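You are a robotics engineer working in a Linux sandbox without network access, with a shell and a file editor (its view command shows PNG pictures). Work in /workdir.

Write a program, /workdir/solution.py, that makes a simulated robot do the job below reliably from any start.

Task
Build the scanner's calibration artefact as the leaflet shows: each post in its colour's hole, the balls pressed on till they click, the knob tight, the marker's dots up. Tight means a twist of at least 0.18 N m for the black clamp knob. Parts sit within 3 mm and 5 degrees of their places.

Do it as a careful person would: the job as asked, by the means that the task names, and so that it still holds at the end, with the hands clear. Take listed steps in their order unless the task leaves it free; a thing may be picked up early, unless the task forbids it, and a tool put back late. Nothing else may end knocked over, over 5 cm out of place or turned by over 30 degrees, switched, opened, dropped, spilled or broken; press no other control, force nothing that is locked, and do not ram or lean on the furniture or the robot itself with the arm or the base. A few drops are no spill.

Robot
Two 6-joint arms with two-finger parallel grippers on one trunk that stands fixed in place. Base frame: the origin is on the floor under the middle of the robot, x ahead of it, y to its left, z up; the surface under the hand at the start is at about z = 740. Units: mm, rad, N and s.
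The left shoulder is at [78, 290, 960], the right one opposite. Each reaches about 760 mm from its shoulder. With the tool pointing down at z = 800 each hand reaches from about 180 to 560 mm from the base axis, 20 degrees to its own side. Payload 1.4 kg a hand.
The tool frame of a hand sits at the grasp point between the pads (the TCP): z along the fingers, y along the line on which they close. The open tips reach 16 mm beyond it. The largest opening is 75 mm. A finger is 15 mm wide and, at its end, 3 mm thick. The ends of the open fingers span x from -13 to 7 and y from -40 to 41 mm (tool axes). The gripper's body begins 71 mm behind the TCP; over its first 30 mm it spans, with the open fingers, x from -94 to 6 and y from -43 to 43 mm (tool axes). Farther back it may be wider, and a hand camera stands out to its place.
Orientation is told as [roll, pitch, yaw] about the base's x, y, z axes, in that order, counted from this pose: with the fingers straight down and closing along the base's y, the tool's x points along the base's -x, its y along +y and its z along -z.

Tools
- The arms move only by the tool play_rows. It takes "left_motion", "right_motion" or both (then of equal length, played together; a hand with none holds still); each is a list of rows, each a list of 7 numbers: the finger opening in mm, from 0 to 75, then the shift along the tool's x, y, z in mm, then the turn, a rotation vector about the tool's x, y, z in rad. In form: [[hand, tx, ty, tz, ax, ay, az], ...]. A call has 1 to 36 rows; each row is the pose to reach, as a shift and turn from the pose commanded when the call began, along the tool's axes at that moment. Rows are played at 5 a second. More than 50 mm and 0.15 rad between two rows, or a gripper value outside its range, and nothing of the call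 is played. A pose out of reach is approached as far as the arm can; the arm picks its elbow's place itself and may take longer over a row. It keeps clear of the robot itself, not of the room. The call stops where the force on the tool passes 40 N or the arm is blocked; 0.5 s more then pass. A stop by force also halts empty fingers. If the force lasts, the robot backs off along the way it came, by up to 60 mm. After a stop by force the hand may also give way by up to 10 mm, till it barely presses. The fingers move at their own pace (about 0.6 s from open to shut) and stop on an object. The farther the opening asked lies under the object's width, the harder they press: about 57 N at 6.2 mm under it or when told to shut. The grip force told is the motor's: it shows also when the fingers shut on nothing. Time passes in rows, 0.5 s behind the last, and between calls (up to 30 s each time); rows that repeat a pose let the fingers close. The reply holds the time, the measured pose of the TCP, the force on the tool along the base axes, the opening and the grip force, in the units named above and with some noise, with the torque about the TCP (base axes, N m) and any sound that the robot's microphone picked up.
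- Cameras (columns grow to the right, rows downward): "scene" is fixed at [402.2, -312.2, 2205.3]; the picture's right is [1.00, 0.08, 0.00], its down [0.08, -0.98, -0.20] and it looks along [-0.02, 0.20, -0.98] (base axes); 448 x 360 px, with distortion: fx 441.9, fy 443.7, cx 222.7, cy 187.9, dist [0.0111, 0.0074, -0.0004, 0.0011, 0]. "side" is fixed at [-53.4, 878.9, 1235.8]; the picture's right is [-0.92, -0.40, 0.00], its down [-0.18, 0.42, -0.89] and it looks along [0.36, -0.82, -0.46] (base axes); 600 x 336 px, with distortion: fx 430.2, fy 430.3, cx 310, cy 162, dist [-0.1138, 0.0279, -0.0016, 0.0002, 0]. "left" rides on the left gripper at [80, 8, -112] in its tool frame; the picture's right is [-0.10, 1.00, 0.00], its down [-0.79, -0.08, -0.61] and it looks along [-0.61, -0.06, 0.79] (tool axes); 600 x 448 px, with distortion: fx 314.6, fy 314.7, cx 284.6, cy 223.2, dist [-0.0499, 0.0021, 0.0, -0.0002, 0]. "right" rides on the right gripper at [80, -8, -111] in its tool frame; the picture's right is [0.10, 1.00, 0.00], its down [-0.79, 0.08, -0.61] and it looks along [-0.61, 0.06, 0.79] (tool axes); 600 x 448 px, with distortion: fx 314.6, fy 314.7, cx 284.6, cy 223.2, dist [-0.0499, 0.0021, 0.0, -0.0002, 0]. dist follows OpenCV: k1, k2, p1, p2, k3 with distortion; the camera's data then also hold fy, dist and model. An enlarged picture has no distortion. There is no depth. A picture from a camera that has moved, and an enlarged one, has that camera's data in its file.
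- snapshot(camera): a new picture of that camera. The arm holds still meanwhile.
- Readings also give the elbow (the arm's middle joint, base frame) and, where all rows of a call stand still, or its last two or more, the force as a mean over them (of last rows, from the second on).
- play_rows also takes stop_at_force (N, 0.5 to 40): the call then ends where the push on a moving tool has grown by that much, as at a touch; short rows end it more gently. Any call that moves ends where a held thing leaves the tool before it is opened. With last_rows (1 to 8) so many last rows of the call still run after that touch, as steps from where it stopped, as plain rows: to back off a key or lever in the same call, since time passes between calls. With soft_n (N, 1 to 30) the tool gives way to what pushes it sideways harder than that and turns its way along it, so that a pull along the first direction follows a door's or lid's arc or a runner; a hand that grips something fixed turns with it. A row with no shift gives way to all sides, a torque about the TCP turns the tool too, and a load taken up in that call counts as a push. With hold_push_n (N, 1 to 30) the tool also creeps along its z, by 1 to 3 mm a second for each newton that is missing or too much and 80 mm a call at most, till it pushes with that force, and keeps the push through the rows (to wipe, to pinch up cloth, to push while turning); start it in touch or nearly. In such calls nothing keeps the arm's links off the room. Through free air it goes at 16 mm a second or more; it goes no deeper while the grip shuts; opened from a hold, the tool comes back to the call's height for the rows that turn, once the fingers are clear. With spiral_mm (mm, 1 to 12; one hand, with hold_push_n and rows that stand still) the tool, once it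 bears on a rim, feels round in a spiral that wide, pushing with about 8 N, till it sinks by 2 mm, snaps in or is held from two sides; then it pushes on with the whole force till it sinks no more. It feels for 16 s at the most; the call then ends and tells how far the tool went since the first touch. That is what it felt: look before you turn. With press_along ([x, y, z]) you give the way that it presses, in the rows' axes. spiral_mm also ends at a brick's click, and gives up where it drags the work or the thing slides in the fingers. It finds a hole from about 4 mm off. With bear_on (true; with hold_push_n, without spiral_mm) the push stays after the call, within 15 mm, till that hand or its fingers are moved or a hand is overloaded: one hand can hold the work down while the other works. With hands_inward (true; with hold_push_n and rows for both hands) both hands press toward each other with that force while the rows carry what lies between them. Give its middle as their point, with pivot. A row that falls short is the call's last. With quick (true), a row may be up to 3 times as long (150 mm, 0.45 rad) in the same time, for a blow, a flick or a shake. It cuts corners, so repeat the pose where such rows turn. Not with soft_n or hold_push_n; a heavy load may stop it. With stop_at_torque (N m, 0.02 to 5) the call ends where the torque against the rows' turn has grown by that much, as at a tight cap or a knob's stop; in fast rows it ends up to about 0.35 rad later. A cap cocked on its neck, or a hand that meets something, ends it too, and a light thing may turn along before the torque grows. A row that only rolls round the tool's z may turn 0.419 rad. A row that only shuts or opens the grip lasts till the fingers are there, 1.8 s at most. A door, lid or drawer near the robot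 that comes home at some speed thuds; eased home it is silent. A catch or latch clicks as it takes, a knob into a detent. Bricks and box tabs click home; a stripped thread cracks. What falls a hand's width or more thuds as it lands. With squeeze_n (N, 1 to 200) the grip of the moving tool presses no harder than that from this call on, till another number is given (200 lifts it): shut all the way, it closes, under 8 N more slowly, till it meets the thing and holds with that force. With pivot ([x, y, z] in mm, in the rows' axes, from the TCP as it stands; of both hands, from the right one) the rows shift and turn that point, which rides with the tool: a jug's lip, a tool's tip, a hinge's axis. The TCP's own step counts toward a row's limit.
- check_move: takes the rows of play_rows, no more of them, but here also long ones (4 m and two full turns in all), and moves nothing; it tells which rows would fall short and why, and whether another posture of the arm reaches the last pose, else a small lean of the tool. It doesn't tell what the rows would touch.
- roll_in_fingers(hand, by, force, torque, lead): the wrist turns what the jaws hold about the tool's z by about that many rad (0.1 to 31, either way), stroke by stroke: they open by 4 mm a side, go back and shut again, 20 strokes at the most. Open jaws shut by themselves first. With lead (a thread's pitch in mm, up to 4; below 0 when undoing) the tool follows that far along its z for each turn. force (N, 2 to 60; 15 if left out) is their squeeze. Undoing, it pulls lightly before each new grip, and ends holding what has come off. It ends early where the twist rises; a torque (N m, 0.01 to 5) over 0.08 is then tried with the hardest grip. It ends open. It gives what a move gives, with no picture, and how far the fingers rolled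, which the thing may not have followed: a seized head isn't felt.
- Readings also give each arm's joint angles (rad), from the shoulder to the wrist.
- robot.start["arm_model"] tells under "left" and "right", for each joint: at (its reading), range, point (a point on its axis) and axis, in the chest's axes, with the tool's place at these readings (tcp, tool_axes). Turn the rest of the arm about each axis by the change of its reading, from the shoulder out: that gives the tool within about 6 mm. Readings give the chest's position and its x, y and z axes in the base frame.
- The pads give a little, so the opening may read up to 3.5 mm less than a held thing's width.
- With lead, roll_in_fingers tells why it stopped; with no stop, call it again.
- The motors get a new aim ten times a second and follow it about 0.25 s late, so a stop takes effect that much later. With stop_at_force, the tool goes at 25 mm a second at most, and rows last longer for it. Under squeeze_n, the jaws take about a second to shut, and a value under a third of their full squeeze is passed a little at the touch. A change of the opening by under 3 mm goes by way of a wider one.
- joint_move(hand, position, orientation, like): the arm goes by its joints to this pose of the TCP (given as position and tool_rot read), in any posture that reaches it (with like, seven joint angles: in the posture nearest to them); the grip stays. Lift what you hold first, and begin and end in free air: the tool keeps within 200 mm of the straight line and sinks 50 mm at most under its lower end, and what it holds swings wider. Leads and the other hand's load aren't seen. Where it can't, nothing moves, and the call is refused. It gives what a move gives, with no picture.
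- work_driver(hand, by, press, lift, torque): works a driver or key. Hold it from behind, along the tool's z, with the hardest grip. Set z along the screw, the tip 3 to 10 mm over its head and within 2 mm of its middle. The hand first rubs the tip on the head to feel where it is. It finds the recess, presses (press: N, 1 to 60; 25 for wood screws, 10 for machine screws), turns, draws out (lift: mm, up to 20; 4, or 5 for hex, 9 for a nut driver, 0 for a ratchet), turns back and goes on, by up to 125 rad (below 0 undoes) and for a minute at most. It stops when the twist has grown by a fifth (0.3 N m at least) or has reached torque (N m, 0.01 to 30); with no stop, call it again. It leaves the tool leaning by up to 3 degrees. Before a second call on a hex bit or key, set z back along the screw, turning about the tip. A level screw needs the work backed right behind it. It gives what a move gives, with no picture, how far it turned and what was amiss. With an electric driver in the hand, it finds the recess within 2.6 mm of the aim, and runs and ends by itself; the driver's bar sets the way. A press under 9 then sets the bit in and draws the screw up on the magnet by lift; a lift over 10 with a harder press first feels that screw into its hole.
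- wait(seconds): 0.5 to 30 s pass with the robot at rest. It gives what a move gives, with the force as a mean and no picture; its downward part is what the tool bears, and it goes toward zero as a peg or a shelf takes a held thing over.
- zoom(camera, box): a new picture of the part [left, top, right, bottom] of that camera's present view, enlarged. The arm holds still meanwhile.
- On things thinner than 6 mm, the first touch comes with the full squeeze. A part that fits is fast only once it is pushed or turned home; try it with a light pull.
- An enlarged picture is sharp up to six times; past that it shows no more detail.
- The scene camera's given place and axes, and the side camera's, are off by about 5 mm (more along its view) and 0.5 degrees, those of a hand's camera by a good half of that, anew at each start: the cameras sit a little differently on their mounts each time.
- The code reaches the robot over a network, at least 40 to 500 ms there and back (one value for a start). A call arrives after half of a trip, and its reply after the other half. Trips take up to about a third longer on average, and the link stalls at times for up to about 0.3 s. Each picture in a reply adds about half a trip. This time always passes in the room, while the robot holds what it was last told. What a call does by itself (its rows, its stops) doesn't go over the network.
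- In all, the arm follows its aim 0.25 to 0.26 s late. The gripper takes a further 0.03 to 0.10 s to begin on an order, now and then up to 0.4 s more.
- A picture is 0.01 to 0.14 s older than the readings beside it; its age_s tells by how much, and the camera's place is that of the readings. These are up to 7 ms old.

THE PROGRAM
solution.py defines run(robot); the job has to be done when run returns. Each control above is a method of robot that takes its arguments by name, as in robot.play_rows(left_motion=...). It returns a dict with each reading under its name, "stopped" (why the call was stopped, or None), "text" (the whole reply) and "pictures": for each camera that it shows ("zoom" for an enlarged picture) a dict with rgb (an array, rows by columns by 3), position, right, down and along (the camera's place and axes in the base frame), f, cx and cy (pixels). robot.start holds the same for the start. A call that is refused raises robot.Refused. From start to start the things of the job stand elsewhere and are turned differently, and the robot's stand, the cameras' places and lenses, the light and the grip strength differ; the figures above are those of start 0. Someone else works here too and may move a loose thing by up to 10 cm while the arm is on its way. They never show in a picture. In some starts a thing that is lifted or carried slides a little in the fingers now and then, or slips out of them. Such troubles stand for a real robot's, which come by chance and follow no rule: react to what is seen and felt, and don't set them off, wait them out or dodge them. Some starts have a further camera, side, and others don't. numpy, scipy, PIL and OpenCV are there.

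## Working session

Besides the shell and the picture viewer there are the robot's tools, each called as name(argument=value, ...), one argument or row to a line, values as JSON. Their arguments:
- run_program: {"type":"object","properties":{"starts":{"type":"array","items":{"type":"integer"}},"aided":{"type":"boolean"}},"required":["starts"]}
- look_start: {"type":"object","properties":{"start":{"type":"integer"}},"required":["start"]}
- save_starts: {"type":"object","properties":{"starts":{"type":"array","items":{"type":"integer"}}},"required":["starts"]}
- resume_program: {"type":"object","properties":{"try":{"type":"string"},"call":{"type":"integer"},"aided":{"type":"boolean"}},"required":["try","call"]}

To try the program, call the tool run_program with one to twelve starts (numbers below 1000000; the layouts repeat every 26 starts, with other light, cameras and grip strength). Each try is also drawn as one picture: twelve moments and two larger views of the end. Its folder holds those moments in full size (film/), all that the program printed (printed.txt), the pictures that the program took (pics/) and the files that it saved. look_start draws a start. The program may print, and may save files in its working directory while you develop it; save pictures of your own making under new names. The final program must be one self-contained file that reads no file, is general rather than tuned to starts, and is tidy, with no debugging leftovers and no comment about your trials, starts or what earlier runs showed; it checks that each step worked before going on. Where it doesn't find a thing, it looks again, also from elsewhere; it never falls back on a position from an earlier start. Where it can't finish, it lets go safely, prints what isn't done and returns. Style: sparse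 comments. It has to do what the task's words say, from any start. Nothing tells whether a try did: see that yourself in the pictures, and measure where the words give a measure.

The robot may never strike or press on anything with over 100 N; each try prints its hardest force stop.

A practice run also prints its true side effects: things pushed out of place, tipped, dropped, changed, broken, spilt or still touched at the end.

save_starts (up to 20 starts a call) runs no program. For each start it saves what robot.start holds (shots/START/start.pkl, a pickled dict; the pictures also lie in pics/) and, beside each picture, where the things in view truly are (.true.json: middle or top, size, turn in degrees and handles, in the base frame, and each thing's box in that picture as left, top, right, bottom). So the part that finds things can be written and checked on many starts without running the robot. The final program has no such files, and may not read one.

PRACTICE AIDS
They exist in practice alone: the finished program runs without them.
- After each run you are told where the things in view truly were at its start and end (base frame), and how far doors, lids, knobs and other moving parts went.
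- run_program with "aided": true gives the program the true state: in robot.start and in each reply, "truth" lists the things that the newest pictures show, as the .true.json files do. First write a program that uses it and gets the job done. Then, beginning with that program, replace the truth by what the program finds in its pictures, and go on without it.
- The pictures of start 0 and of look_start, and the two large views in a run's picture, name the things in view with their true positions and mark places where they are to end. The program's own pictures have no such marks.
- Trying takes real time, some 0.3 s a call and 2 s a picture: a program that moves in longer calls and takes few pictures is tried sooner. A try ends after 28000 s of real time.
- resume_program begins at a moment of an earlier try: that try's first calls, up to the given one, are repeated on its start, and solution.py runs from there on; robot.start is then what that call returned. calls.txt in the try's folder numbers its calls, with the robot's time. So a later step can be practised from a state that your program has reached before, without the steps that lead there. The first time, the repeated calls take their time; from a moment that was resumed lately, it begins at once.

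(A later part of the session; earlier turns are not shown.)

```bash
cd /workdir; ls; wc -l src/*.py
```

```text
L.py
__pycache__
bak
body_rows.pkl
build.sh
cal2.pkl
caldata.pkl
dv.py
ed.py
final.py
g1.py
k0.py
k1.py
kin.pkl
lib.txt
lv.py
m0.py
m1.py
m10.py
m11.py
m12.py
m2.py
m3.py
m4.py
m5.py
m6.py
m7.py
m8.py
m9.py
mock.py
mont.py
nt.sh
o1.txt
o2.txt
old
p1.py
p2.py
p3.py
p4.py
pics
pk.py
pk2.py
q1.py
q2.py
qq.py
rel.py
rel2.py
rel3.py
runs
shots
solution.py
src
start0
sv
sv2
t1.py
t10.py
t11.py
t12.py
t13.py
t14.py
t15.py
t16.py
t17.py
t18.py
t19.py
t2.py
t20.py
t21.py
t22.py
t23.py
t24.py
t25.py
t26.py
t27.py
t28.py
t29.py
t3.py
t30.py
t31.py
t32.py
t33.py
t4.py
t40.py
t41.py
t42.py
t43.py
t44.py
t45.py
t46.py
t47.py
t48.py
t49.py
t5.py
t50.py
t51.py
t52.py
t53.py
t54.py
t55.py
t56.py
t57.py
t58.py
t59.py
t6.py
t60.py
t61.py
t7.py
t8.py
t9.py
tab.py
tr.py
tr2.py
v
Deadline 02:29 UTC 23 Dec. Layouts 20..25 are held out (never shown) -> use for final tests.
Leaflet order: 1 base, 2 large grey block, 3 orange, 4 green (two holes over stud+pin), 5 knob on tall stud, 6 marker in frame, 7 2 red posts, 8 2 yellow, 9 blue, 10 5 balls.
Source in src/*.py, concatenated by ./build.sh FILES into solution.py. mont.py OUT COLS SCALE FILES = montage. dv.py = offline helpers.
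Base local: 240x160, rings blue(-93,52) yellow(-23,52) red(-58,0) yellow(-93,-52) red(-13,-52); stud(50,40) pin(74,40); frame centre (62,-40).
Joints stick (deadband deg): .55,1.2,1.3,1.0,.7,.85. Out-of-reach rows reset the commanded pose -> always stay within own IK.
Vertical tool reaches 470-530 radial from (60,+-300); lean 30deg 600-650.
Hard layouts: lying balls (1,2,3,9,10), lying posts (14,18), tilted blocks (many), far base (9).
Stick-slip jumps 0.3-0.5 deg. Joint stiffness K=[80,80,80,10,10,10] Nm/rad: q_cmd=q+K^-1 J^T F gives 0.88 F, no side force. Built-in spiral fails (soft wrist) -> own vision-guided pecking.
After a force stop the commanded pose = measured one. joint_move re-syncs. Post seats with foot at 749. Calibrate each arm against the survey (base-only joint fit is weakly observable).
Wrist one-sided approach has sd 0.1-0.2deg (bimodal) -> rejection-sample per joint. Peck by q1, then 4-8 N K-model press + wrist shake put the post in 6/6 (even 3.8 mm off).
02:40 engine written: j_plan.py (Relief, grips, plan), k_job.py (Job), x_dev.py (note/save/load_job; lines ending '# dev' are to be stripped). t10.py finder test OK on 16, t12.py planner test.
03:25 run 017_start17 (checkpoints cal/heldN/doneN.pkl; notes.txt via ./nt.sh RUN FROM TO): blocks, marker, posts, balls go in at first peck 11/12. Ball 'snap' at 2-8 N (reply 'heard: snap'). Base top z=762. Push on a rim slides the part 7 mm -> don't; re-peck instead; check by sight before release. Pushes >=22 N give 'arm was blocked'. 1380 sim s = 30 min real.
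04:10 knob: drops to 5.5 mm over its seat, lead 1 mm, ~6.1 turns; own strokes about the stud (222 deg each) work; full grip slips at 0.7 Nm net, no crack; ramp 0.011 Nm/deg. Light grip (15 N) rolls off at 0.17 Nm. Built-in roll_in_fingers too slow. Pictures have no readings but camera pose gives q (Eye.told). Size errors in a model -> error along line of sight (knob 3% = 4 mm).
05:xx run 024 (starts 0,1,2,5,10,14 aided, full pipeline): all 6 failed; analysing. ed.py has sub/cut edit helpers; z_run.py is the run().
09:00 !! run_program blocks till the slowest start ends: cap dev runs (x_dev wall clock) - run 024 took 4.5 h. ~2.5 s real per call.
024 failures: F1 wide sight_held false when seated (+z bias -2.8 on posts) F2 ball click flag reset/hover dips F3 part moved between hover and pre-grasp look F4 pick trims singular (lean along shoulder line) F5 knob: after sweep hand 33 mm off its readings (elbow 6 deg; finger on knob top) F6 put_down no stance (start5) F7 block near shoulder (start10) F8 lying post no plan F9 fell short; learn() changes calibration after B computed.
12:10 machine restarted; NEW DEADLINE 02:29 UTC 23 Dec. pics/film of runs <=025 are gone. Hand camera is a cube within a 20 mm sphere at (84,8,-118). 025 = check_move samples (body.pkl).
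   175 src/a_geom.py
    44 src/b_arm0.py
    36 src/c_cam.py
   154 src/d_shape.py
    38 src/e1.py
    19 src/e10.py
    30 src/e11.py
    54 src/e12.py
    49 src/e13.py
    16 src/e14.py
    22 src/e15.py
    17 src/e16.py
    12 src/e17.py
    36 src/e18.py
    24 src/e19.py
    25 src/e2.py
    25 src/e20.py
    40 src/e21.py
    26 src/e22.py
    35 src/e3.py
    31 src/e4.py
    25 src/e5.py
    85 src/e6.py
    20 src/e7.py
    21 src/e8.py
    21 src/e9.py
   104 src/e_kit.py
   201 src/f_fit.py
   263 src/g_arm.py
   164 src/h_world.py
   180 src/i_find.py
   241 src/j_plan.py
   766 src/k_job.py
   108 src/x_dev.py
    25 src/y_drop.py
    20 src/z_run.py
  3152 total
```

```bash
cd /workdir; cat -n src/j_plan.py
```

```text
     1	
     2	
     3	# Room for the hands, and the choice of grips.
     4	
     5	CELL, CORNER = 2.0, np.array([-300.0, -1000.0])
     6	SWELL, SHUT = (3, 6, 12, 24), 6
     7	BESIDE, SHELF = 360.0, np.array([165.0, 428.0, 859.0])
     8	LEANS = {"ball": 0.42, "knob": 0.0}
     9	SIGHT_LINE = np.linspace([75, 0, -103], [25, 0, -28], 8)
    10	
    11	
    12	class Relief:
    13	    """The heights of everything in the room, as maps swollen sideways by several margins."""
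    14	
    15	    def __init__(self, things):
    16	        xy = CORNER + CELL * np.dstack(np.meshgrid(np.arange(650), np.arange(1000), indexing="ij"))
    17	        x, y = xy[..., 0], np.abs(xy[..., 1])
    18	        z = np.select([np.hypot(x - 60, y - 300) < 50, (x < 150) & (y < 415)], [1000, 845], TABLE_Z).astype(np.float32)
    19	        for thing in things:
    20	            P = apply(thing.T, thing.shape.skin)
    21	            (a, b), (c, d) = self.cell(P.min(0) - 4), self.cell(P.max(0) + 4)
    22	            part = xy[a:c, b:d].reshape(-1, 2)
    23	            if len(part):
    24	                z[a:c, b:d] = np.maximum(z[a:c, b:d], ground([thing], np.c_[part, part[:, 0]]).reshape(c - a, d - b))
    25	        self.maps = np.dstack([cv2.dilate(z, cv2.getStructuringElement(cv2.MORPH_ELLIPSE, (r + 1 - r % 2,) * 2)) for r in SWELL])
    26	        # The table ends a little way beside the trays, and a wall may stand there.
    27	        trays = [0] + [t.middle[1] for t in things if family(t.kind) == "tray"]
    28	        self.right, self.left = min(trays) - BESIDE, max(trays) + BESIDE
    29	
    30	    @staticmethod
    31	    def cell(P):
    32	        return np.clip((P[..., :2] - CORNER) / CELL + 0.5, 0, [649, 999]).astype(int)
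    33	
    34	    def clearances(self, P):
    35	        """How far points lie above whatever is near them, for each margin."""
    36	        return P[..., 2:] - self.maps.reshape(-1, len(SWELL)).take(self.cell(P) @ [1000, 1], 0)
    37	
    38	    def clearance(self, P, level):
    39	        return self.clearances(P)[..., level]
    40	
    41	
    42	@functools.lru_cache(None)
    43	def hand_points(width, shut=None):
    44	    """Points on the fingers, also as shut, the body, the camera and the wrist, and the room that each needs below it."""
    45	    tips = hand_shape(shut or width).skin
    46	    palm = [(x, y, -66) for x in np.linspace(-94, 6, 7) for y in np.linspace(-45, 45, 7)]
    47	    stalk = [(x, y, -110) for x in (15, 30, 45, 60) for y in (-10, 10)]
    48	    lumps = [Globe(r, at).skin() for r, at in ((23, (84, 0, -118)), (48, WRIST_IN_TOOL), (50, (-44, 0, -240)))]
    49	    P = np.unique(np.vstack([hand_shape(width).skin, tips[tips[:, 2] > 0], palm, stalk, *lumps]).round(1), axis=0)
    50	    return P, 1.2 + 0.045 * (16 - P[:, 2])
    51	
    52	
    53	def body_room(hand, q, width):
    54	    """For a stack of readings: how far the hand stays from where the robot keeps clear of its shelf and its arm."""
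    55	    joints, _, T = arm_frames(hand, q)
    56	    points = hand_points(width)[0]
    57	    P = apply(T, points[points[:, 2] > -142])
    58	    x, y, z = P[..., 0], np.abs(P[..., 1]), P[..., 2]
    59	    shelf = np.maximum(np.maximum(x - SHELF[0], y - SHELF[1]), z - SHELF[2])
    60	    column = np.maximum(np.hypot(x - 60, y - 300) - 68, z - 950)
    61	    P, along = P - joints[1][:, None], unit(joints[2] - joints[1])[:, None]
    62	    upper = np.linalg.norm(P - (P * along).sum(-1, keepdims=True).clip(0, UPPER) * along, axis=-1) - 54
    63	    return np.minimum(np.minimum(shelf, column), upper).min(1)
    64	
    65	
    66	def part_width(kind):
    67	    return float(np.ptp(SHAPES[kind].skin[:, 1]))
    68	
    69	
    70	def opening(kind, care=1.0):
    71	    return min(75, round(part_width(kind) + 10 + 8 * max(care, 0)))
    72	
    73	
    74	def symmetries(kind):
    75	    n = 24 if is_round(kind) else 4 if kind == "marker" else 2
    76	    return pose(R=rz(2 * np.pi * np.arange(n) / n))
    77	
    78	
    79	@functools.lru_cache(None)
    80	def grips(kind):
    81	    """Tool poses in the part's axes, closing along its y unless it is a ball, and how poor a hold each one gives."""
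    82	    top = SHAPES[kind].skin[:, 2].max()
    83	    points = {"block": [(x, z, 11, abs(x) / 15 + (z - 6) / 4) for x in (-14, 0, 14) for z in (6, 7.5, 9, 10.5)],
    84	              "marker": [(x, z, d, abs(x) / 10 + abs(z - 11) / 8 + d / 10) for x in (-6, 0, 6) for z in (11, 14, 17) for d in (7, 11)],
    85	              "knob": [(0, 18, d, d / 10) for d in (7, 11)],
    86	              "ball": [(0, BALL_Z, d, d / 6) for d in (4, 8)],
    87	              "post": [(0, z, d, d / 6 + abs(z - 0.62 * top) / 40) for z in np.arange(top - 16, 27, -7) for d in (4, 10, 12)]}
    88	    hand = hand_points(opening(kind))[0]
    89	    poses, costs = [], []
    90	    for x, z, depth, cost in points[family(kind)]:
    91	        leans = np.radians(np.arange(-48, 61, 6) if family(kind) == "block" else np.arange(-180, 180, 6))
    92	        for lean, skew in itertools.product(leans, (0, -0.25, 0.25, -0.5, 0.5) if kind == "ball" else (0,)):
    93	            G = pose([x, 0, z], rx(skew) @ tool_axes(0, lean)) @ pose([2, 0, -depth])
    94	            if SHAPES[kind].distance(apply(G, hand)).min() > 4:
    95	                poses.append(G)
    96	                costs.append(cost + 8 * abs(skew))
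    97	    return np.array(poses), np.array(costs)
    98	
    99	
   100	def lean_of(T):
   101	    return np.arctan2(-T[..., 2, 0], -T[..., 2, 2])
   102	
   103	
   104	def stance_cost(arm, relief, T, width, lean=0.25, care=1.0, shut=None):
   105	    """How poor each of a stack of tool poses is: little reach or room to spare, no view, or leaning otherwise than by lean.
   106	
   107	    care scales what must be left to spare.
   108	    """
   109	    shape, T = T.shape[:-2], T.reshape(-1, 4, 4)
   110	    cost, (points, room) = np.full(len(T), np.inf), hand_points(width, shut)
   111	    down = np.flatnonzero((T[:, 2, 2] < -0.4 - 0.1 * care) & (np.abs(T[:, 2, 1]) < 0.45))
   112	    (q, margin), (raised, spare) = arm.reach(T[down]), arm.reach(shifted(T[down], 35 * UP))
   113	    margin = np.minimum(margin, spare + 0.03)
   114	    able = np.flatnonzero(margin > 0.05 * care)
   115	    for i in np.array_split(able, 1 + len(able) // 200):
   116	        P = apply(T[down[i]], points)
   117	        free = (relief.clearances(P)[..., :3] > min(care, 1) * room[:, None]).all(1)
   118	        fits = free[:, 0] & ((relief.right < P[..., 1]) & (P[..., 1] < relief.left)).all(1)
   119	        i, free = i[fits], free[fits]
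   120	        S, body = T[down[i]], np.full(len(i), 99.0)
   121	        close = S[:, 0, 3] < 380
   122	        if close.any():
   123	            body[close] = np.minimum(body_room(arm.hand, q[i[close]], width), body_room(arm.hand, raised[i[close]], width) + 2)
   124	        blind = (relief.clearance(apply(S, SIGHT_LINE), 0) < 0).any(1)
   125	        barred = sum((np.linalg.norm(S[:, :3, 3] - B[:3, 3], axis=1) < 45) & ((S[:, :3, :3] * B[:3, :3]).sum((1, 2)) > 2.93)
   126	                     for B in arm.barred)
   127	        crowded = np.where(body > np.interp(care, (-0.6, 0, 1), (-4, -1, 7)), 4 * ramp(body, 20, 0) ** 2, np.inf)
   128	        strained = 4 * ramp(margin[i], 0.2, 0.05) ** 2 + 0.3 * np.abs(q[i, 5]) + np.abs(q[i, 4] - np.pi / 2)
   129	        cost[down[i]] = (np.select(free.T[:0:-1], [0, 0.7], 3) + crowded + strained +
   130	                         4 * (lean_of(S) - lean) ** 2 + 20 * S[:, 2, 1] ** 2 + 3 * blind + 4 * barred)
   131	    return cost.reshape(shape)
   132	
   133	
   134	class Rest:
   135	    """A part's pose, with the cost of holding it there for each arm and grip, at the best of its equivalent poses.
   136	
   137	    With tips, the fingers may also meet the part's sides aslant; shutting sets it straight. A seat asks more of a stance.
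   138	    """
   139	
   140	    def __init__(self, arms, relief, kind, T, care, tips=(0,), seat=False):
   141	        self.T, self.grips = T, grips(kind)[0]
   142	        self.turns, tips = np.tile(symmetries(kind), (len(tips), 1, 1)), np.repeat(tips, len(symmetries(kind)))
   143	        self.slants = pose(11 * UP, rx(tips)) @ pose(-11 * UP)
   144	        tools = (T @ self.turns) @ self.grips[:, None]
   145	        tools, lean = tools @ self.slants if tips.any() else tools, LEANS.get(kind, 0.25) if seat else 0.25
   146	        cost = np.array([stance_cost(arm, relief, tools, opening(kind, care), lean, care, part_width(kind)) for arm in arms])
   147	        cost = 1.5 * cost + 8 * ramp(np.abs(lean_of(tools)), 0.6, 1.0) if seat else cost + 20 * np.abs(tips)
   148	        self.cost, self.choice = cost.min(-1), cost.argmin(-1)
   149	
   150	    def best(self, a, g):
   151	        """The tool's pose, and how it then holds the part."""
   152	        hold = self.turns[self.choice[a, g]] @ self.grips[g]
   153	        return self.T @ hold @ self.slants[self.choice[a, g]], hold
   154	
   155	
   156	def free_spots(kind, things, relief):
   157	    """Level places among the kit where a part could rest, the handiest first."""
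   158	    corners = np.vstack([apply(t.T, t.shape.skin) for t in things if family(t.kind) in ("tray", "base")])
   159	    sides, ring = ConvexHull(corners[:, :2]).equations, circle(ORIGIN, UP, 16, 6)[0]
   160	    found, spots = [], []
   161	    for x, y in itertools.product(range(230, 620, 15), range(-540, 541, 15)):
   162	        z = -relief.clearance(np.vstack([ring, 0.5 * ring]) + [x, y, 0], 0)
   163	        if np.ptp(z) < 0.5 and z[0] < TABLE_Z + 3 + (TRAY if is_round(kind) else PLATE) and (sides @ [x, y, 1]).max() < 10:
   164	            found.append((abs(np.hypot(x - 60, abs(y) - 300) - 370) + 0.15 * abs(y), np.array([x, y, z[0]])))
   165	    for _, spot in sorted(found, key=lambda f: f[0]):
   166	        if all(norm(spot - other) > 40 for other in spots):
   167	            spots.append(spot)
   168	    return spots
   169	
   170	
   171	def rest_poses(kind, R, spots, relief):
   172	    """Poses in which a part, turned by R, stands on one of the spots and clear of other things."""
   173	    upright = abs(R[2, 2]) > 0.99
   174	    yaws = [0] if upright and is_round(kind) else np.arange(0, 180, 30) if upright else np.arange(0, 360, 45)
   175	    turned = [resting(kind, rz(np.radians(yaw)) @ R, (0, 0), []) for yaw in yaws]
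   176	    poses = []
   177	    for spot, T in itertools.product(spots, turned):
   178	        T = shifted(T, spot - TABLE_Z * UP)
   179	        P = apply(T, SHAPES[kind].skin) * [1, 1, 0] + spot[2] * UP
   180	        if relief.clearance(P, 2).min() > -0.5 and relief.clearance(P, 0).max() < 0.5:
   181	            poses.append(T)
   182	    return poses[:120]
   183	
   184	
   185	Move = collections.namedtuple("Move", "cost part arm grip width target", defaults=[None] * 5)
   186	
   187	
   188	def plan(arms, relief, part, goal, spots, enough, care, direct=True, later=None):
   189	    """The first move of the cheapest way to the goal; a move with a target only rests the part there.
   190	
   191	    Rests on the spots are tried till a way costs little enough; later is the relief once the part rests.
   192	    """
   193	    kind, holds, later = part.kind, grips(part.kind)[1], later or relief
   194	    here = Rest(arms, relief, kind, part.T, care, tips=(0,) if is_round(kind) else (0, -0.06, 0.06, -0.12, 0.12))
   195	    if not np.isfinite(here.cost).any():
   196	        return Move(np.inf)
   197	    rests = [Rest(arms, relief, kind, goal, care, seat=True)]
   198	    for R in [None] + RESTS[family(kind)][:2] * bool(spots):
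   199	        if R is not None:
   200	            rests += [Rest(arms, later, kind, T, care) for T in rest_poses(kind, R, spots, later)]
   201	        best = np.array([rest.cost for rest in rests])
   202	        left = np.r_[0, np.full(len(rests) - 1, np.inf)]
   203	        for _ in range(3):
   204	            left[1:] = (best[1:] + (best + left[:, None, None]).min(0) + holds).min((1, 2)) + 4
   205	        left[0] = 10 * (kind == "ball" and part.T[2, 2] < 0.9) if direct else np.inf
   206	        total = best + left[:, None, None] + here.cost + holds
   207	        if total.min() < enough * (1 if R is None else 2.5):
   208	            break
   209	    n, a, g = np.unravel_index(total.argmin(), total.shape)
   210	    if not np.isfinite(total[n, a, g]):
   211	        return Move(np.inf)
   212	    tool, hold = here.best(a, g)
   213	    target = rests[n].best(a, g)[0] @ inv(hold) if n else None
   214	    widths = range(opening(kind, care), min(76, opening(kind) + 14), 3)
   215	    costs = np.array([stance_cost(arms[a], relief, tool[None], width, care=care)[0] for width in widths])
   216	    width = widths[np.cumprod(costs <= costs[0] + 0.5).sum() - 1]
   217	    return Move(total[n, a, g], part, arms[a], inv(part.T) @ tool, width, target)
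   218	
   219	
   220	def plan_shove(arm, relief, cleared, part):
   221	    """The tool's first and last pose in a stroke that turns a part by one end; cleared is the relief without the part."""
   222	    def grip_cost(T, care):
   223	        return Rest([arm], cleared, part.kind, T, care).cost.min()
   224	
   225	    if np.isfinite(grip_cost(part.T, -0.6)):
   226	        return None
   227	    P, along = apply(part.T, part.shape.skin) - part.middle, unit(part.T[:3, 2 * is_round(part.kind)] * [1, 1, 0])
   228	    half, options = (P @ along).max() * along, []
   229	    for end, side in itertools.product((-1, 1), (-1, 1)):
   230	        out, pivot = side * np.cross(UP, along), pose(part.middle - 0.5 * end * half)
   231	        turning = pivot @ pose(R=rz(-0.9 * end * side)) @ inv(pivot)
   232	        crowded = cleared.clearance(apply(turning, P + part.middle), 0).min() < -3
   233	        after = min(grip_cost(turning @ part.T, 0.5), 25) + 25 * crowded
   234	        for lean, skew in itertools.product(np.radians(np.arange(0, 55, 6)), (0, -0.3, 0.3, -0.6, 0.6)):
   235	            touch = part.middle + 0.65 * end * half + ((P @ out).max() + 9 * np.tan(lean)) * out + (P[:, 2].min() + 3) * UP
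   236	            R = tool_axes(np.arctan2(out[1], out[0]) + skew, lean)
   237	            start, stop = pose([touch + (9 + 6 * abs(skew)) * out, apply(turning, touch)], R) @ pose([-6, 0, -16])
   238	            cost = stance_cost(arm, relief, start, SHUT, care=0.3) + stance_cost(arm, cleared, stop, SHUT, care=0.3)
   239	            options.append((cost + after + 3 * abs(skew), start, stop))
   240	    cost, start, stop = min(options, key=lambda o: o[0])
   241	    return (start, stop) if np.isfinite(cost) else None
```

```bash
cd /workdir; cat -n src/k_job.py | sed -n 1,400p
```

```text
     1	
     2	
     3	class Step:
     4	    """A part's place on the base, the height over it at which the part first engages, and the pushes that seat it."""
     5	
     6	    def __init__(self, kind, place, entry, forces, mate=None):
     7	        self.kind, self.T, self.entry, self.forces = kind, pose(place), entry, forces
     8	        self.mate = np.array([*(mate or place[:2]), place[2]])
     9	
    10	    def goal(self, B, T):
    11	        """The pose in its place on a base at B that is nearest to a part's pose T."""
    12	        S = B @ self.T
    13	        if is_round(self.kind):
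    14	            return pose(S[:3, 3], swing(T[:3, 2], S[:3, 2]) @ T[:3, :3])
    15	        return max(S @ symmetries(self.kind), key=lambda C: C[:3, 0] @ T[:3, 0])
    16	
    17	    def engaged(self, goal, T):
    18	        d = gap(goal, T)
    19	        return norm(d[:2]) < 6 and d[2] < self.entry - 3.5 and norm(d[3:]) < 0.25
    20	
    21	    def holds(self, goal, T, camera):
    22	        """Whether a part seen at T sits at its goal; a camera judges distance less well than direction."""
    23	        middle = SHAPES[self.kind].middle
    24	        d, sight = apply(T, middle) - apply(goal, middle), unit(apply(T, middle) - camera[:3, 3])
    25	        across, along, tilt = TOLERANCES[family(self.kind)]
    26	        return norm(np.cross(d, sight)) < across and abs(d @ sight) < along and norm(gap(goal, T)[3:]) < tilt
    27	
    28	    def caught(self, goal, T, camera):
    29	        """Whether a held part seen at T may be let go; the knob and the blocks need only be well down their stud."""
    30	        d = gap(goal, T)
    31	        if self.kind == "knob":
    32	            return d[2] < self.entry - 3.8
    33	        if family(self.kind) == "block":
    34	            return self.engaged(goal, T) and d[2] < 7 and norm(d[3:]) < 0.08
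    35	        return self.kind != "ball" and self.holds(goal, T, camera)
    36	
    37	
    38	STEPS = ([Step(colour + " block", (62, 40, i * THICK), STUD_TOP - i * THICK, [5], STUD) for i, colour in enumerate(BLOCKS)] +
    39	         [Step("knob", (*STUD, 3 * THICK), STUD_TOP - 3 * THICK, [4]), Step("marker", (*FRAME, 0), 7, [6])] +
    40	         [Step(colour + " post", (*at, -SPIGOT), SPIGOT, [6, 14]) for colour, at in HOLES] +
    41	         [Step("ball", (*at, POSTS[colour] - SPIGOT - TIP), TIP, [6, 10, 14, 17]) for colour, at in HOLES])
    42	TOLERANCES = {"block": (2.2, 4.5, 0.06), "marker": (2.6, 4.5, 0.07), "knob": (2.6, 8, 9), "post": (2.4, 8, 0.13), "ball": (5, 9, 9)}
    43	ENOUGH = {"block": 0.44, "marker": 0.35, "knob": 0.25, "post": 0.35, "ball": 0.35}
    44	DEPTH = {"marker": -1.2, "post": -0.8}
    45	AIM = {"block": 0.5, "marker": 0.45, "knob": 0.4, "post": 0.6, "ball": 0.8}
    46	PATIENCE_S = 7200
    47	# Pictures misjudge most along their line of sight, so further tries go mainly forward and back.
    48	MISSES = [(0, 0), (0, 0), (1.2, 0), (-1.2, 0), (0, 1), (0, -1), (2.4, 0), (-2.4, 0), (1.2, 1), (-1.2, -1), (1.2, -1), (-1.2, 1)]
    49	
    50	
    51	def longest(flags):
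    52	    """The indices of the longest run of true flags."""
    53	    labels, count = ndimage.label(np.asarray(flags, bool))
    54	    return max((np.flatnonzero(labels == k + 1) for k in range(count)), key=len, default=np.zeros(0, int))
    55	
    56	
    57	def outward(arm, point):
    58	    return np.arctan2(point[1] - 300 * SIDE[arm.hand], point[0] - 60)
    59	
    60	
    61	def squared(kind, H):
    62	    """A part's pose in the tool's axes once the pads have centred it and set it straight."""
    63	    middle, R = SHAPES[kind].middle, H[:3, :3]
    64	    if not is_round(kind):
    65	        side = R[:, np.abs(R[1]).argmax()]
    66	        R = swing(side, side * [0, 1, 0]) @ R
    67	    elif kind != "ball":
    68	        R = swing(R[:, 2], R[:, 2] * [1, 0, 1]) @ R
    69	    return pose(apply(H, middle) * [1, 0, 1] - R @ middle, R)
    70	
    71	
    72	class Job:
    73	    def __init__(self, robot):
    74	        self.robot, self.faults = robot, (Trouble, robot.Refused, ValueError, IndexError, cv2.error)
    75	        self.arms = [Arm(robot, hand) for hand in HANDS]
    76	        self.eyes = {arm: Eye(robot, arm) for arm in self.arms}
    77	        self.base, self.fixed, self.loose, self.built, self.ghosts = None, [], [], [], []
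    78	        self.held, self.holder, self.H, self.source, self.placed = None, None, None, None, None
    79	        self.plain, self.depth, self.released = 0.0, 0.0, ORIGIN
    80	
    81	    def assembly(self, steps=None):
    82	        """The base with what is built on it, or with the parts of these steps."""
    83	        thing = Thing("base", self.base.T)
    84	        thing.shape = Shape(thing.shape.solids + [solid.moved(step.T[:3, 3]) for step in steps or self.built
    85	                                                  for solid in SHAPES[step.kind].solids])
    86	        return thing
    87	
    88	    def things(self, but=None, steps=None):
    89	        base = [self.assembly(steps)] if self.base else []
    90	        return self.fixed + base + [t for t in self.loose if t is not but and t is not self.held]
    91	
    92	    # Survey and calibration
    93	
    94	    def overview(self):
    95	        """A sharp picture of the table from the scene camera."""
    96	        whole = View(self.robot.snapshot(camera="scene")["pictures"]["scene"])
    97	        table = np.array(list(itertools.product(np.arange(150, 750, 15), np.arange(-660, 650, 15), [750])))
    98	        uv = whole.pixel(apply(inv(whole.T), table))
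    99	        uv = uv[whole.inside(uv)]
   100	        size = whole.size * whole.f[0] / (whole.T[2, 3] - TABLE_Z)
   101	        counts = np.ceil((np.ptp(uv, axis=0) - 4) / (size - 4)).astype(int)
   102	        tiles = []
   103	        for corner in itertools.product(*map(np.linspace, uv.min(0), uv.max(0) - size, counts)):
   104	            if ((uv >= np.add(corner, 2)) & (uv <= corner + size - 2)).all(1).any():
   105	                corners = [int(v) for v in (*corner, *(corner + size + 1))]
   106	                tiles.append(View(self.robot.zoom(camera="scene", box=corners)["pictures"]["zoom"]))
   107	        return stitch(whole, tiles)
   108	
   109	    def survey(self):
   110	        picture = self.overview()
   111	        self.fixed, self.loose = [], [t for t in (self.held, self.placed) if t]
   112	        for kind in ("leaflet", "beige tray", "blue tray"):
   113	            self.fixed.append(find(picture, kind, 1, self.fixed)[0][1])
   114	        self.base = find(picture, "base", 1, self.fixed)[0][1]
   115	        wanted = collections.Counter(step.kind for step in STEPS if step not in self.built)
   116	        for kind, count in (wanted - collections.Counter(t.kind for t in self.loose)).items():
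   117	            self.loose += [thing for score, thing in self.likeliest(picture, kind, count) if score > (0.16 if kind == "blue post" else 0.27)]
   118	
   119	    def search(self, kind):
   120	        """Look for a part with every camera that can see the table; it is likeliest near where a hand last let go."""
   121	        self.park()
   122	        found = self.likeliest(self.overview(), kind, 3)
   123	        for arm, yaw, (far, lean) in itertools.product(self.arms, (0.5, -0.45), ((240, 0.0), (390, 0.35))):
   124	            yaw *= SIDE[arm.hand]
   125	            self.travel(arm, pose([60, 300 * SIDE[arm.hand], 1010] + rz(yaw) @ [far, 0, 0], tool_axes(yaw, lean)), land=False)
   126	            hand = Thing(kind, arm.T)
   127	            hand.shape = hand_shape(round(arm.width))
   128	            found += self.likeliest(self.eyes[arm].picture(), kind, 3, [hand])
   129	            if any(score > 0.45 for score, _ in found):
   130	                break
   131	        self.loose.append(max(found, key=lambda f: f[0] * (2 - ramp(norm(f[1].middle - self.released), 150, 300)))[1])
   132	
   133	    def likeliest(self, picture, kind, count, hiding=()):
   134	        """Parts of a kind in a picture, with their scores; those that a hand has looked for in vain score less."""
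   135	        rests = RESTS[family(kind)][:1 if kind == "ball" else None]
   136	        found = []
   137	        for score, thing in find(picture, kind, count, [*self.things(), *hiding], rests):
   138	            misses = sum(t.kind == kind and norm(t.middle - thing.middle) < 14 for t in self.ghosts)
   139	            found.append((score * 0.6 ** misses, thing))
   140	        found.sort(key=lambda f: -f[0])
   141	        note("found", kind, [(round(s, 2), t.middle.round().tolist(), round(t.T[2, 2])) for s, t in found[:count + 1]])  # dev
   142	        return found[:count]
   143	
   144	    def calibrate(self, arm):
   145	        eye, base, seen = self.eyes[arm], self.assembly(), 0
   146	        tray = max(self.fixed[1:], key=lambda t: SIDE[arm.hand] * t.middle[1])
   147	        for thing, yaw, lean in ((base, 0, 0.15), (base, 0.9, 0.35), (base, -0.9, 0.35), (tray, -0.6, 0.1), (tray, 0.6, 0.25)):
   148	            middle = thing.T[:3, 3]
   149	            self.travel(arm, pose(middle, tool_axes(outward(arm, middle) + yaw, lean)) @ pose([45, 0, -150]), land=False)
   150	            picture = eye.picture()
   151	            fit = wide_fit(picture, thing.shape, inv(picture.T) @ thing.T, eye.hiding(self.loose), 45,
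   152	                           np.radians([-8, -4, 0, 4, 8]), (0.94, 1, 1.06))
   153	            note("calibrate", arm.hand, thing.kind, fit.support, fit.count, gap(thing.T, eye.T @ fit.T) * [1, 1, 1, 57, 57, 57])  # dev
   154	            if fit.support > 0.5 and fit.count > 70:
   155	                eye.learn(fit.T, thing.T, [0.7] * 3 + [0.003] * 3 if thing is base else [1.5] * 3 + [0.01] * 3)
   156	                seen += thing is base
   157	        note("offsets", np.degrees(arm.offset), arm.shift)  # dev
   158	        return seen > 1
   159	
   160	    # Moving
   161	
   162	    def travel(self, arm, T, land=True):
   163	        """Go to a pose, rising over whatever is in the way. The other arm parks first."""
   164	        self.park(but=arm)
   165	        if arm.parked:
   166	            arm.sync()
   167	            self.move(arm, arm.at(np.r_[min(arm.solve(T)[0], 0), PARK[1:]]), False)
   168	        self.move(arm, T, land)
   169	
   170	    def park(self, but=None):
   171	        for arm in self.arms:
   172	            if arm is not but and not arm.parked:
   173	                self.move(arm, arm.at(np.r_[min(arm.q[0], 0), PARK[1:]]), False)
   174	                self.move(arm, arm.at(PARK), False)
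   175	
   176	    def move(self, arm, T, land):
   177	        relief, goal, width = Relief(self.things()), arm.solve(T), round(max(arm.grip, arm.width))
   178	        points, room = hand_points(width)
   179	        if self.held and self.holder is arm:
   180	            load = apply(self.H, self.held.shape.skin)
   181	            points, room = np.vstack([points, load]), np.r_[room, np.zeros(len(load))]
   182	        count = 2 + int(np.abs((goal - arm.q) * [550, 450, 300, 250, 250, 250]).max() / 36)
   183	        poses = arm.at(np.linspace(arm.q, goal, count))
   184	        rise = (22 + room - relief.clearance(apply(poses, points), 3)).max(1).clip(0)
   185	        over = shifted(poses, ndimage.maximum_filter1d(rise, 5)[:, None] * UP)
   186	        path = arm.line(poses[0], over[0], 25)
   187	        for S in over:
   188	            away = arm.solve(shifted(S, np.arange(0, 121, 10)[:, None] * (rz(outward(arm, S[:3, 3])) @ [1, 0, 0.7])))
   189	            path.append(away[np.argmax(body_room(arm.hand, away, width) > 6)])
   190	        arm.forget(0.7)
   191	        stopped = arm.steer(path + path[-1:] * 2)
   192	        if not stopped and (np.abs(path[-1] - arm.q) > 1.8 * STICK).any():
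   193	            note("ADRIFT", np.degrees(path[-1] - arm.q))  # dev
   194	            arm.sync()
   195	        if land and not stopped and norm(arm.T[:3, 3] - T[:3, 3]) > 9:
   196	            stopped = arm.glide(T, 14)
   197	        if stopped:
   198	            raise Trouble(stopped)
   199	
   200	    # Looking
   201	
   202	    def near(self, part):
   203	        return [t for t in self.things(part) if norm(t.middle - part.middle) < t.shape.reach + 160]
   204	
   205	    def views(self, arm, part, R):
   206	        """Take the hand to poses from which it sees a part: first with its axes about R, then from other sides."""
   207	        relief, count, lean = Relief(self.things()), 0, lean_of(R)
   208	        leans = np.clip(lean, -0.2, 0.45) + np.array([0, 0.15, 0.3, -0.2, 0.45, 0.6])
   209	        for yaw in (0, 0.9, -0.9, 0.5, -0.5, 1.5, -1.5, 0.25, -0.25):
   210	            poses = pose(part.middle + 15 * UP, rz(yaw) @ R @ ry(lean - leans)) @ pose([15, 0, -50])
   211	            able = np.isfinite(stance_cost(arm, relief, poses, round(arm.grip), care=0.5))
   212	            if count < 3 and (able.any() or not yaw):
   213	                self.travel(arm, poses[able.argmax() if able.any() else np.abs(leans - lean).argmin()], land=False)
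   214	                count += 1
   215	                yield count
   216	
   217	    def sight(self, arm, part, search, tilt=0.02, may_lean=False):
   218	        """A fit of a part to a new picture."""
   219	        eye = self.eyes[arm]
   220	        picture = eye.picture(part.middle, 2 * (part.shape.reach + search) + 12)
   221	        others, middle = eye.hiding(self.near(part)), pose(part.middle)
   222	
   223	        def attempt(T, tilt):
   224	            for reach in (search, 0):
   225	                sigma = doubt(T, search / 2, min(search / 4, 5), tilt, 0.1)
   226	                fit = Fit([picture], part.shape, inv(eye.T) @ T, sigma, others, reach)
   227	                T = eye.T @ fit.T
   228	            return fit
   229	
   230	        fit = attempt(part.T, tilt)
   231	        if may_lean and fit.support < ENOUGH[family(part.kind)] + 0.15:
   232	            starts = [middle @ pose(R=turn(v)) @ inv(middle) @ part.T for v in 0.14 * np.vstack([np.eye(3), -np.eye(3)])]
   233	            leaning = max((attempt(T, 0.1) for T in starts), key=lambda f: f.support)
   234	            fit = leaning if leaning.support > fit.support + 0.1 * (tilt < 0.05) else fit
   235	        T = eye.T @ fit.T  # dev
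   236	        note("sight", part.kind, fit.support, T[:3, 3] - part.T[:3, 3], np.degrees(turn_of(T @ inv(part.T))))  # dev
   237	        return fit
   238	
   239	    def spot(self, arm, part, R):
   240	        """Measure a loose part from above it. Tells whether it lies as was thought."""
   241	        eye, before, middle = self.eyes[arm], part.T, pose(part.shape.middle)
   242	        steady = part.kind == "ball" or is_round(part.kind) and before[2, 2] > 0.99
   243	        for _ in self.views(arm, part, R):
   244	            fit = self.sight(arm, part, 22, 0.012 if steady else 0.1, part.kind != "ball")
   245	            if fit.support > ENOUGH[family(part.kind)]:
   246	                break
   247	        else:
   248	            self.ghosts.append(Thing(part.kind, before))
   249	            raise Lost(f"the {part.kind} is not where it was")
   250	        if norm((eye.T @ fit.T @ middle - before @ middle)[:3, 3]) < 16:
   251	            eye.learn(fit.T @ middle, before @ middle, [3, 3, 2, 9, 9, 9])
   252	        part.T = eye.T @ fit.T
   253	        if part.kind == "ball" and not part.inspected:
   254	            self.find_collar(arm, part)
   255	        if part.kind == "marker" and dots_amiss(fit):
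   256	            part.T = part.T @ middle @ pose(R=OVER) @ inv(middle)
   257	        self.level(arm, part, before)
   258	        part.inspected = True
   259	        d = gap(before @ middle, part.T @ middle)
   260	        return norm(d[:3]) < 8 and norm(d[3:5 if is_round(part.kind) else 6]) < 0.08
   261	
   262	    def level(self, arm, part, before):
   263	        """Take up this arm's error in height here, by the ground under a part or else by its height as known before."""
   264	        P, moved = apply(part.T, part.shape.skin), part.middle - apply(before, part.shape.middle)
   265	        z = ground(self.fixed + [self.base], np.vstack([P + d for d in circle(ORIGIN, UP, 10, 99, 4)[0]]), 1)
   266	        same = norm(moved[:2]) < 16 and angle(part.T[:3, 2], before[:3, 2]) < 0.1
   267	        error = P[:, 2].min() - z[0] if np.ptp(z) < 1 else moved[2] * same
   268	        note("level", error, np.ptp(z), same)  # dev
   269	        if abs(error) < 14 and z.min() < TABLE_Z + PLATE - 1:
   270	            arm.shift, part.T = arm.shift - error * UP, shifted(part.T, -error * UP)
   271	
   272	    def find_collar(self, arm, part):
   273	        """Look at a ball from several sides. It stands on its collar unless that shows elsewhere."""
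   274	        votes = np.zeros(len(WAYS))
   275	        for _ in self.views(arm, part, tool_axes(outward(arm, part.middle), 0.35)):
   276	            fit = self.sight(arm, part, 8, 0.012)
   277	            ways = WAYS @ self.eyes[arm].T[:3, :3]
   278	            if fit.support > ENOUGH["ball"]:
   279	                votes += edge_votes(fit, ways) + colour_votes(fit, ways)
   280	            note("collar", votes.max(), WAYS[votes.argmax()], [t for t in tru("ball") if norm(t[0] - part.middle) < 30])  # dev
   281	        part.T = pointed(part.T, WAYS[votes.argmax()] if votes.max() > 22 else -UP)
   282	
   283	    def check_hold(self):
   284	        if self.held and abs(self.holder.width - part_width(self.held.kind)) > 5:
   285	            kind, self.held, self.released = self.held.kind, None, self.holder.T[:3, 3]
   286	            raise Lost(f"the {kind} has slipped out")
   287	
   288	    def sight_held(self, slack, picture=None, seated=False, spin=0.0):
   289	        """Measure the held part's pose in the fingers; slack is how far it may have slid, spin how far turned."""
   290	        self.check_hold()
   291	        arm, part, eye = self.holder, self.held, self.eyes[self.holder]
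   292	        picture = picture or eye.picture(apply(arm.T @ self.H, part.shape.middle), 2 * part.shape.reach + 30)
   293	        R, others = np.kron(np.eye(2), self.H[:3, :3]), eye.hiding([self.assembly()] * seated)
   294	        # The fit misjudges the part's distance by depth.
   295	        error = -self.depth * unit(apply(self.H, part.shape.middle) - arm.mount[:3, 3])
   296	
   297	        def attempt(H, slack):
   298	            sigma = np.r_[slack, 0.5, slack, np.maximum([slack / 200, slack / 40, slack / 200], spin)]
   299	            return Fit([picture], part.shape, inv(arm.mount) @ H, R.T @ np.diag(sigma ** 2) @ R, others, slack)
   300	
   301	        fit, needed = attempt(shifted(self.H, error), slack), ENOUGH[family(part.kind)]
   302	        if not seated and fit.support < max(0.8 * self.plain, needed):
   303	            starts = [pose(-slid * arm.T[2, :3] * [1, 0, 1], ry(a)) @ self.H for a in np.radians(np.arange(-30, 31, 10)) for slid in (0, 13)]
   304	            wide = max((attempt(arm.mount @ attempt(H, 10).T, 3) for H in starts), key=lambda f: f.weight)
   305	            fit = wide if wide.weight > 1.17 * fit.weight and wide.support > 0.9 * needed else fit
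   306	        H = shifted(arm.mount @ fit.T, -error)
   307	        note("held", fit.support, gap(self.H, H) * [1, 1, 1, 57, 57, 57])  # dev
   308	        self.H, part.T = H, arm.T @ H
   309	        self.plain = self.plain if seated else fit.support
   310	
   311	    def sight_base(self, arm, at, others, pictures=()):
   312	        """The base's pose as this hand sees it, measured around a point of it. The arm's calibration may change."""
   313	        eye, base = self.eyes[arm], self.assembly()
   314	        pictures, others = [eye.picture(), *pictures], eye.hiding(others)
   315	        base.shape.middle = at
   316	        fit = Fit(pictures, base.shape, inv(eye.T) @ base.T, [3] * 3 + [0.012] * 3, others, 8)
   317	        if fit.support < 0.5:
   318	            wide = wide_fit(pictures[0], base.shape, inv(eye.T) @ base.T, others, 45, np.radians([-8, -4, 0, 4, 8]), [1])
   319	            wide = Fit(pictures, base.shape, wide.T, [3] * 3 + [0.012] * 3, others)
   320	            fit = wide if wide.support > fit.support + 0.03 else fit
   321	        B = eye.T @ fit.T
   322	        note("base", fit.support, gap(base.T, B) * [1, 1, 1, 57, 57, 57])  # dev
   323	        if fit.support < 0.32:
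   324	            raise Lost("the base is not where it was")
   325	        if norm(apply(B, at) - apply(base.T, at)) > 12 or abs(wrap(heading(B) - heading(base.T))) > 0.06:
   326	            self.base.T = pose([*B[:2, 3], base.T[2, 3]], rz(heading(B)))
   327	        else:
   328	            eye.learn(fit.T, base.T, [1.0] * 3 + [0.004] * 3)
   329	        return eye.T @ fit.T
   330	
   331	    def sight_placed(self, arm, step, part, tilt):
   332	        """A part that stands free at its place: whether it is seen, its pose, and its goal."""
   333	        fit = self.sight(arm, part, 5, tilt)
   334	        B = self.sight_base(arm, step.mate, [part])
   335	        T = self.eyes[arm].T @ fit.T
   336	        note("PLACED", fit.support, gap(step.goal(B, T), T) * [1, 1, 1, 57, 57, 57])  # dev
   337	        return fit.support > 0.7 * ENOUGH[family(part.kind)], T, step.goal(B, T)
   338	
   339	    # Choosing
   340	
   341	    def plan(self, step, parts, enough, **options):
   342	        """The cheapest first move for any of these parts, with less to spare only where nothing else goes."""
   343	        for care, rests in itertools.product((1.0, 0.5, 0.0, -0.6), (False, True)):
   344	            moves = []
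   345	            for part in parts:
   346	                relief = Relief(self.things(part))
   347	                spots = free_spots(part.kind, self.things(), relief) if rests else []
   348	                moves.append(plan(self.arms, relief, part, self.base.T @ step.T, spots, enough, care, **options))
   349	            move = min(moves, key=lambda m: m.cost)
   350	            if move.cost < (np.inf if rests else enough):
   351	                break
   352	        note("plan", step.kind, care, move.cost, move.arm and move.arm.hand, move.target is None, move.arm and (move.part.middle.round(), round(57 * lean_of(move.part.T @ move.grip))))  # dev
   353	        return move if move.arm else None
   354	
   355	    def make_way(self, step):
   356	        """A move that takes a later part out from where this step's part would shut it in, if there is one."""
   357	        for part in self.loose:
   358	            last = max((s for s in STEPS if s.kind == part.kind), key=STEPS.index)
   359	            if last is not step and not part.set_aside and norm(part.middle - self.base.T[:3, 3]) < 300:
   360	                now, then = (Rest(self.arms, Relief(self.things(part, steps)), part.kind, part.T, 1.0).cost.min()
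   361	                             for steps in (self.built, self.built + [step]))
   362	                if then > now + 5:
   363	                    later = Relief(self.things(part, STEPS[:STEPS.index(last)]))
   364	                    move = self.plan(last, [part], 10, direct=False, later=later)
   365	                    if move:
   366	                        return move
   367	        return None
   368	
   369	    def choose(self, step, enough):
   370	        """The next move. Where there is none, the parts get a closer look; a ball is just carried clear, a flat part turned."""
   371	        if not any(part.kind == step.kind for part in self.loose):
   372	            self.search(step.kind)
   373	        parts = [part for part in self.loose if part.kind == step.kind]
   374	        move = self.make_way(step) or self.plan(step, parts, enough)
   375	        for part in parts:
   376	            arm = self.arms[int(part.middle[1] < 0)]
   377	            if not move and not part.inspected:
   378	                self.spot(arm, part, tool_axes(outward(arm, part.middle), 0.3))
   379	                move = self.plan(step, [part], enough)
   380	            if not move and part.kind == "ball":
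   381	                part.T = pointed(part.T, -UP)
   382	                move = self.plan(step, [part], enough, direct=False)
   383	            if not move and (family(part.kind) == "block" or family(part.kind) == "post" and part.T[2, 2] < 0.5):
   384	                self.shove(arm, part)
   385	        if not move:
   386	            raise Lost(f"no grip takes the {step.kind} to its place")
   387	        return move
   388	
   389	    def stance(self, poses, lean=0.25, care=0.3):
   390	        """The best of these poses for the part as it is held, or None."""
   391	        kind = self.held.kind
   392	        poses = (np.reshape(poses, (-1, 1, 4, 4)) @ symmetries(kind)).reshape(-1, 4, 4)
   393	        cost = stance_cost(self.holder, Relief(self.things()), poses @ inv(self.H), opening(kind, care), lean, care, part_width(kind))
   394	        return poses[cost.argmin()] if np.isfinite(cost).any() else None
   395	
   396	    # Handling
   397	
   398	    def fetch(self, step, enough):
   399	        """Shut a hand on the part that is to move next."""
   400	        for _ in range(6):
```

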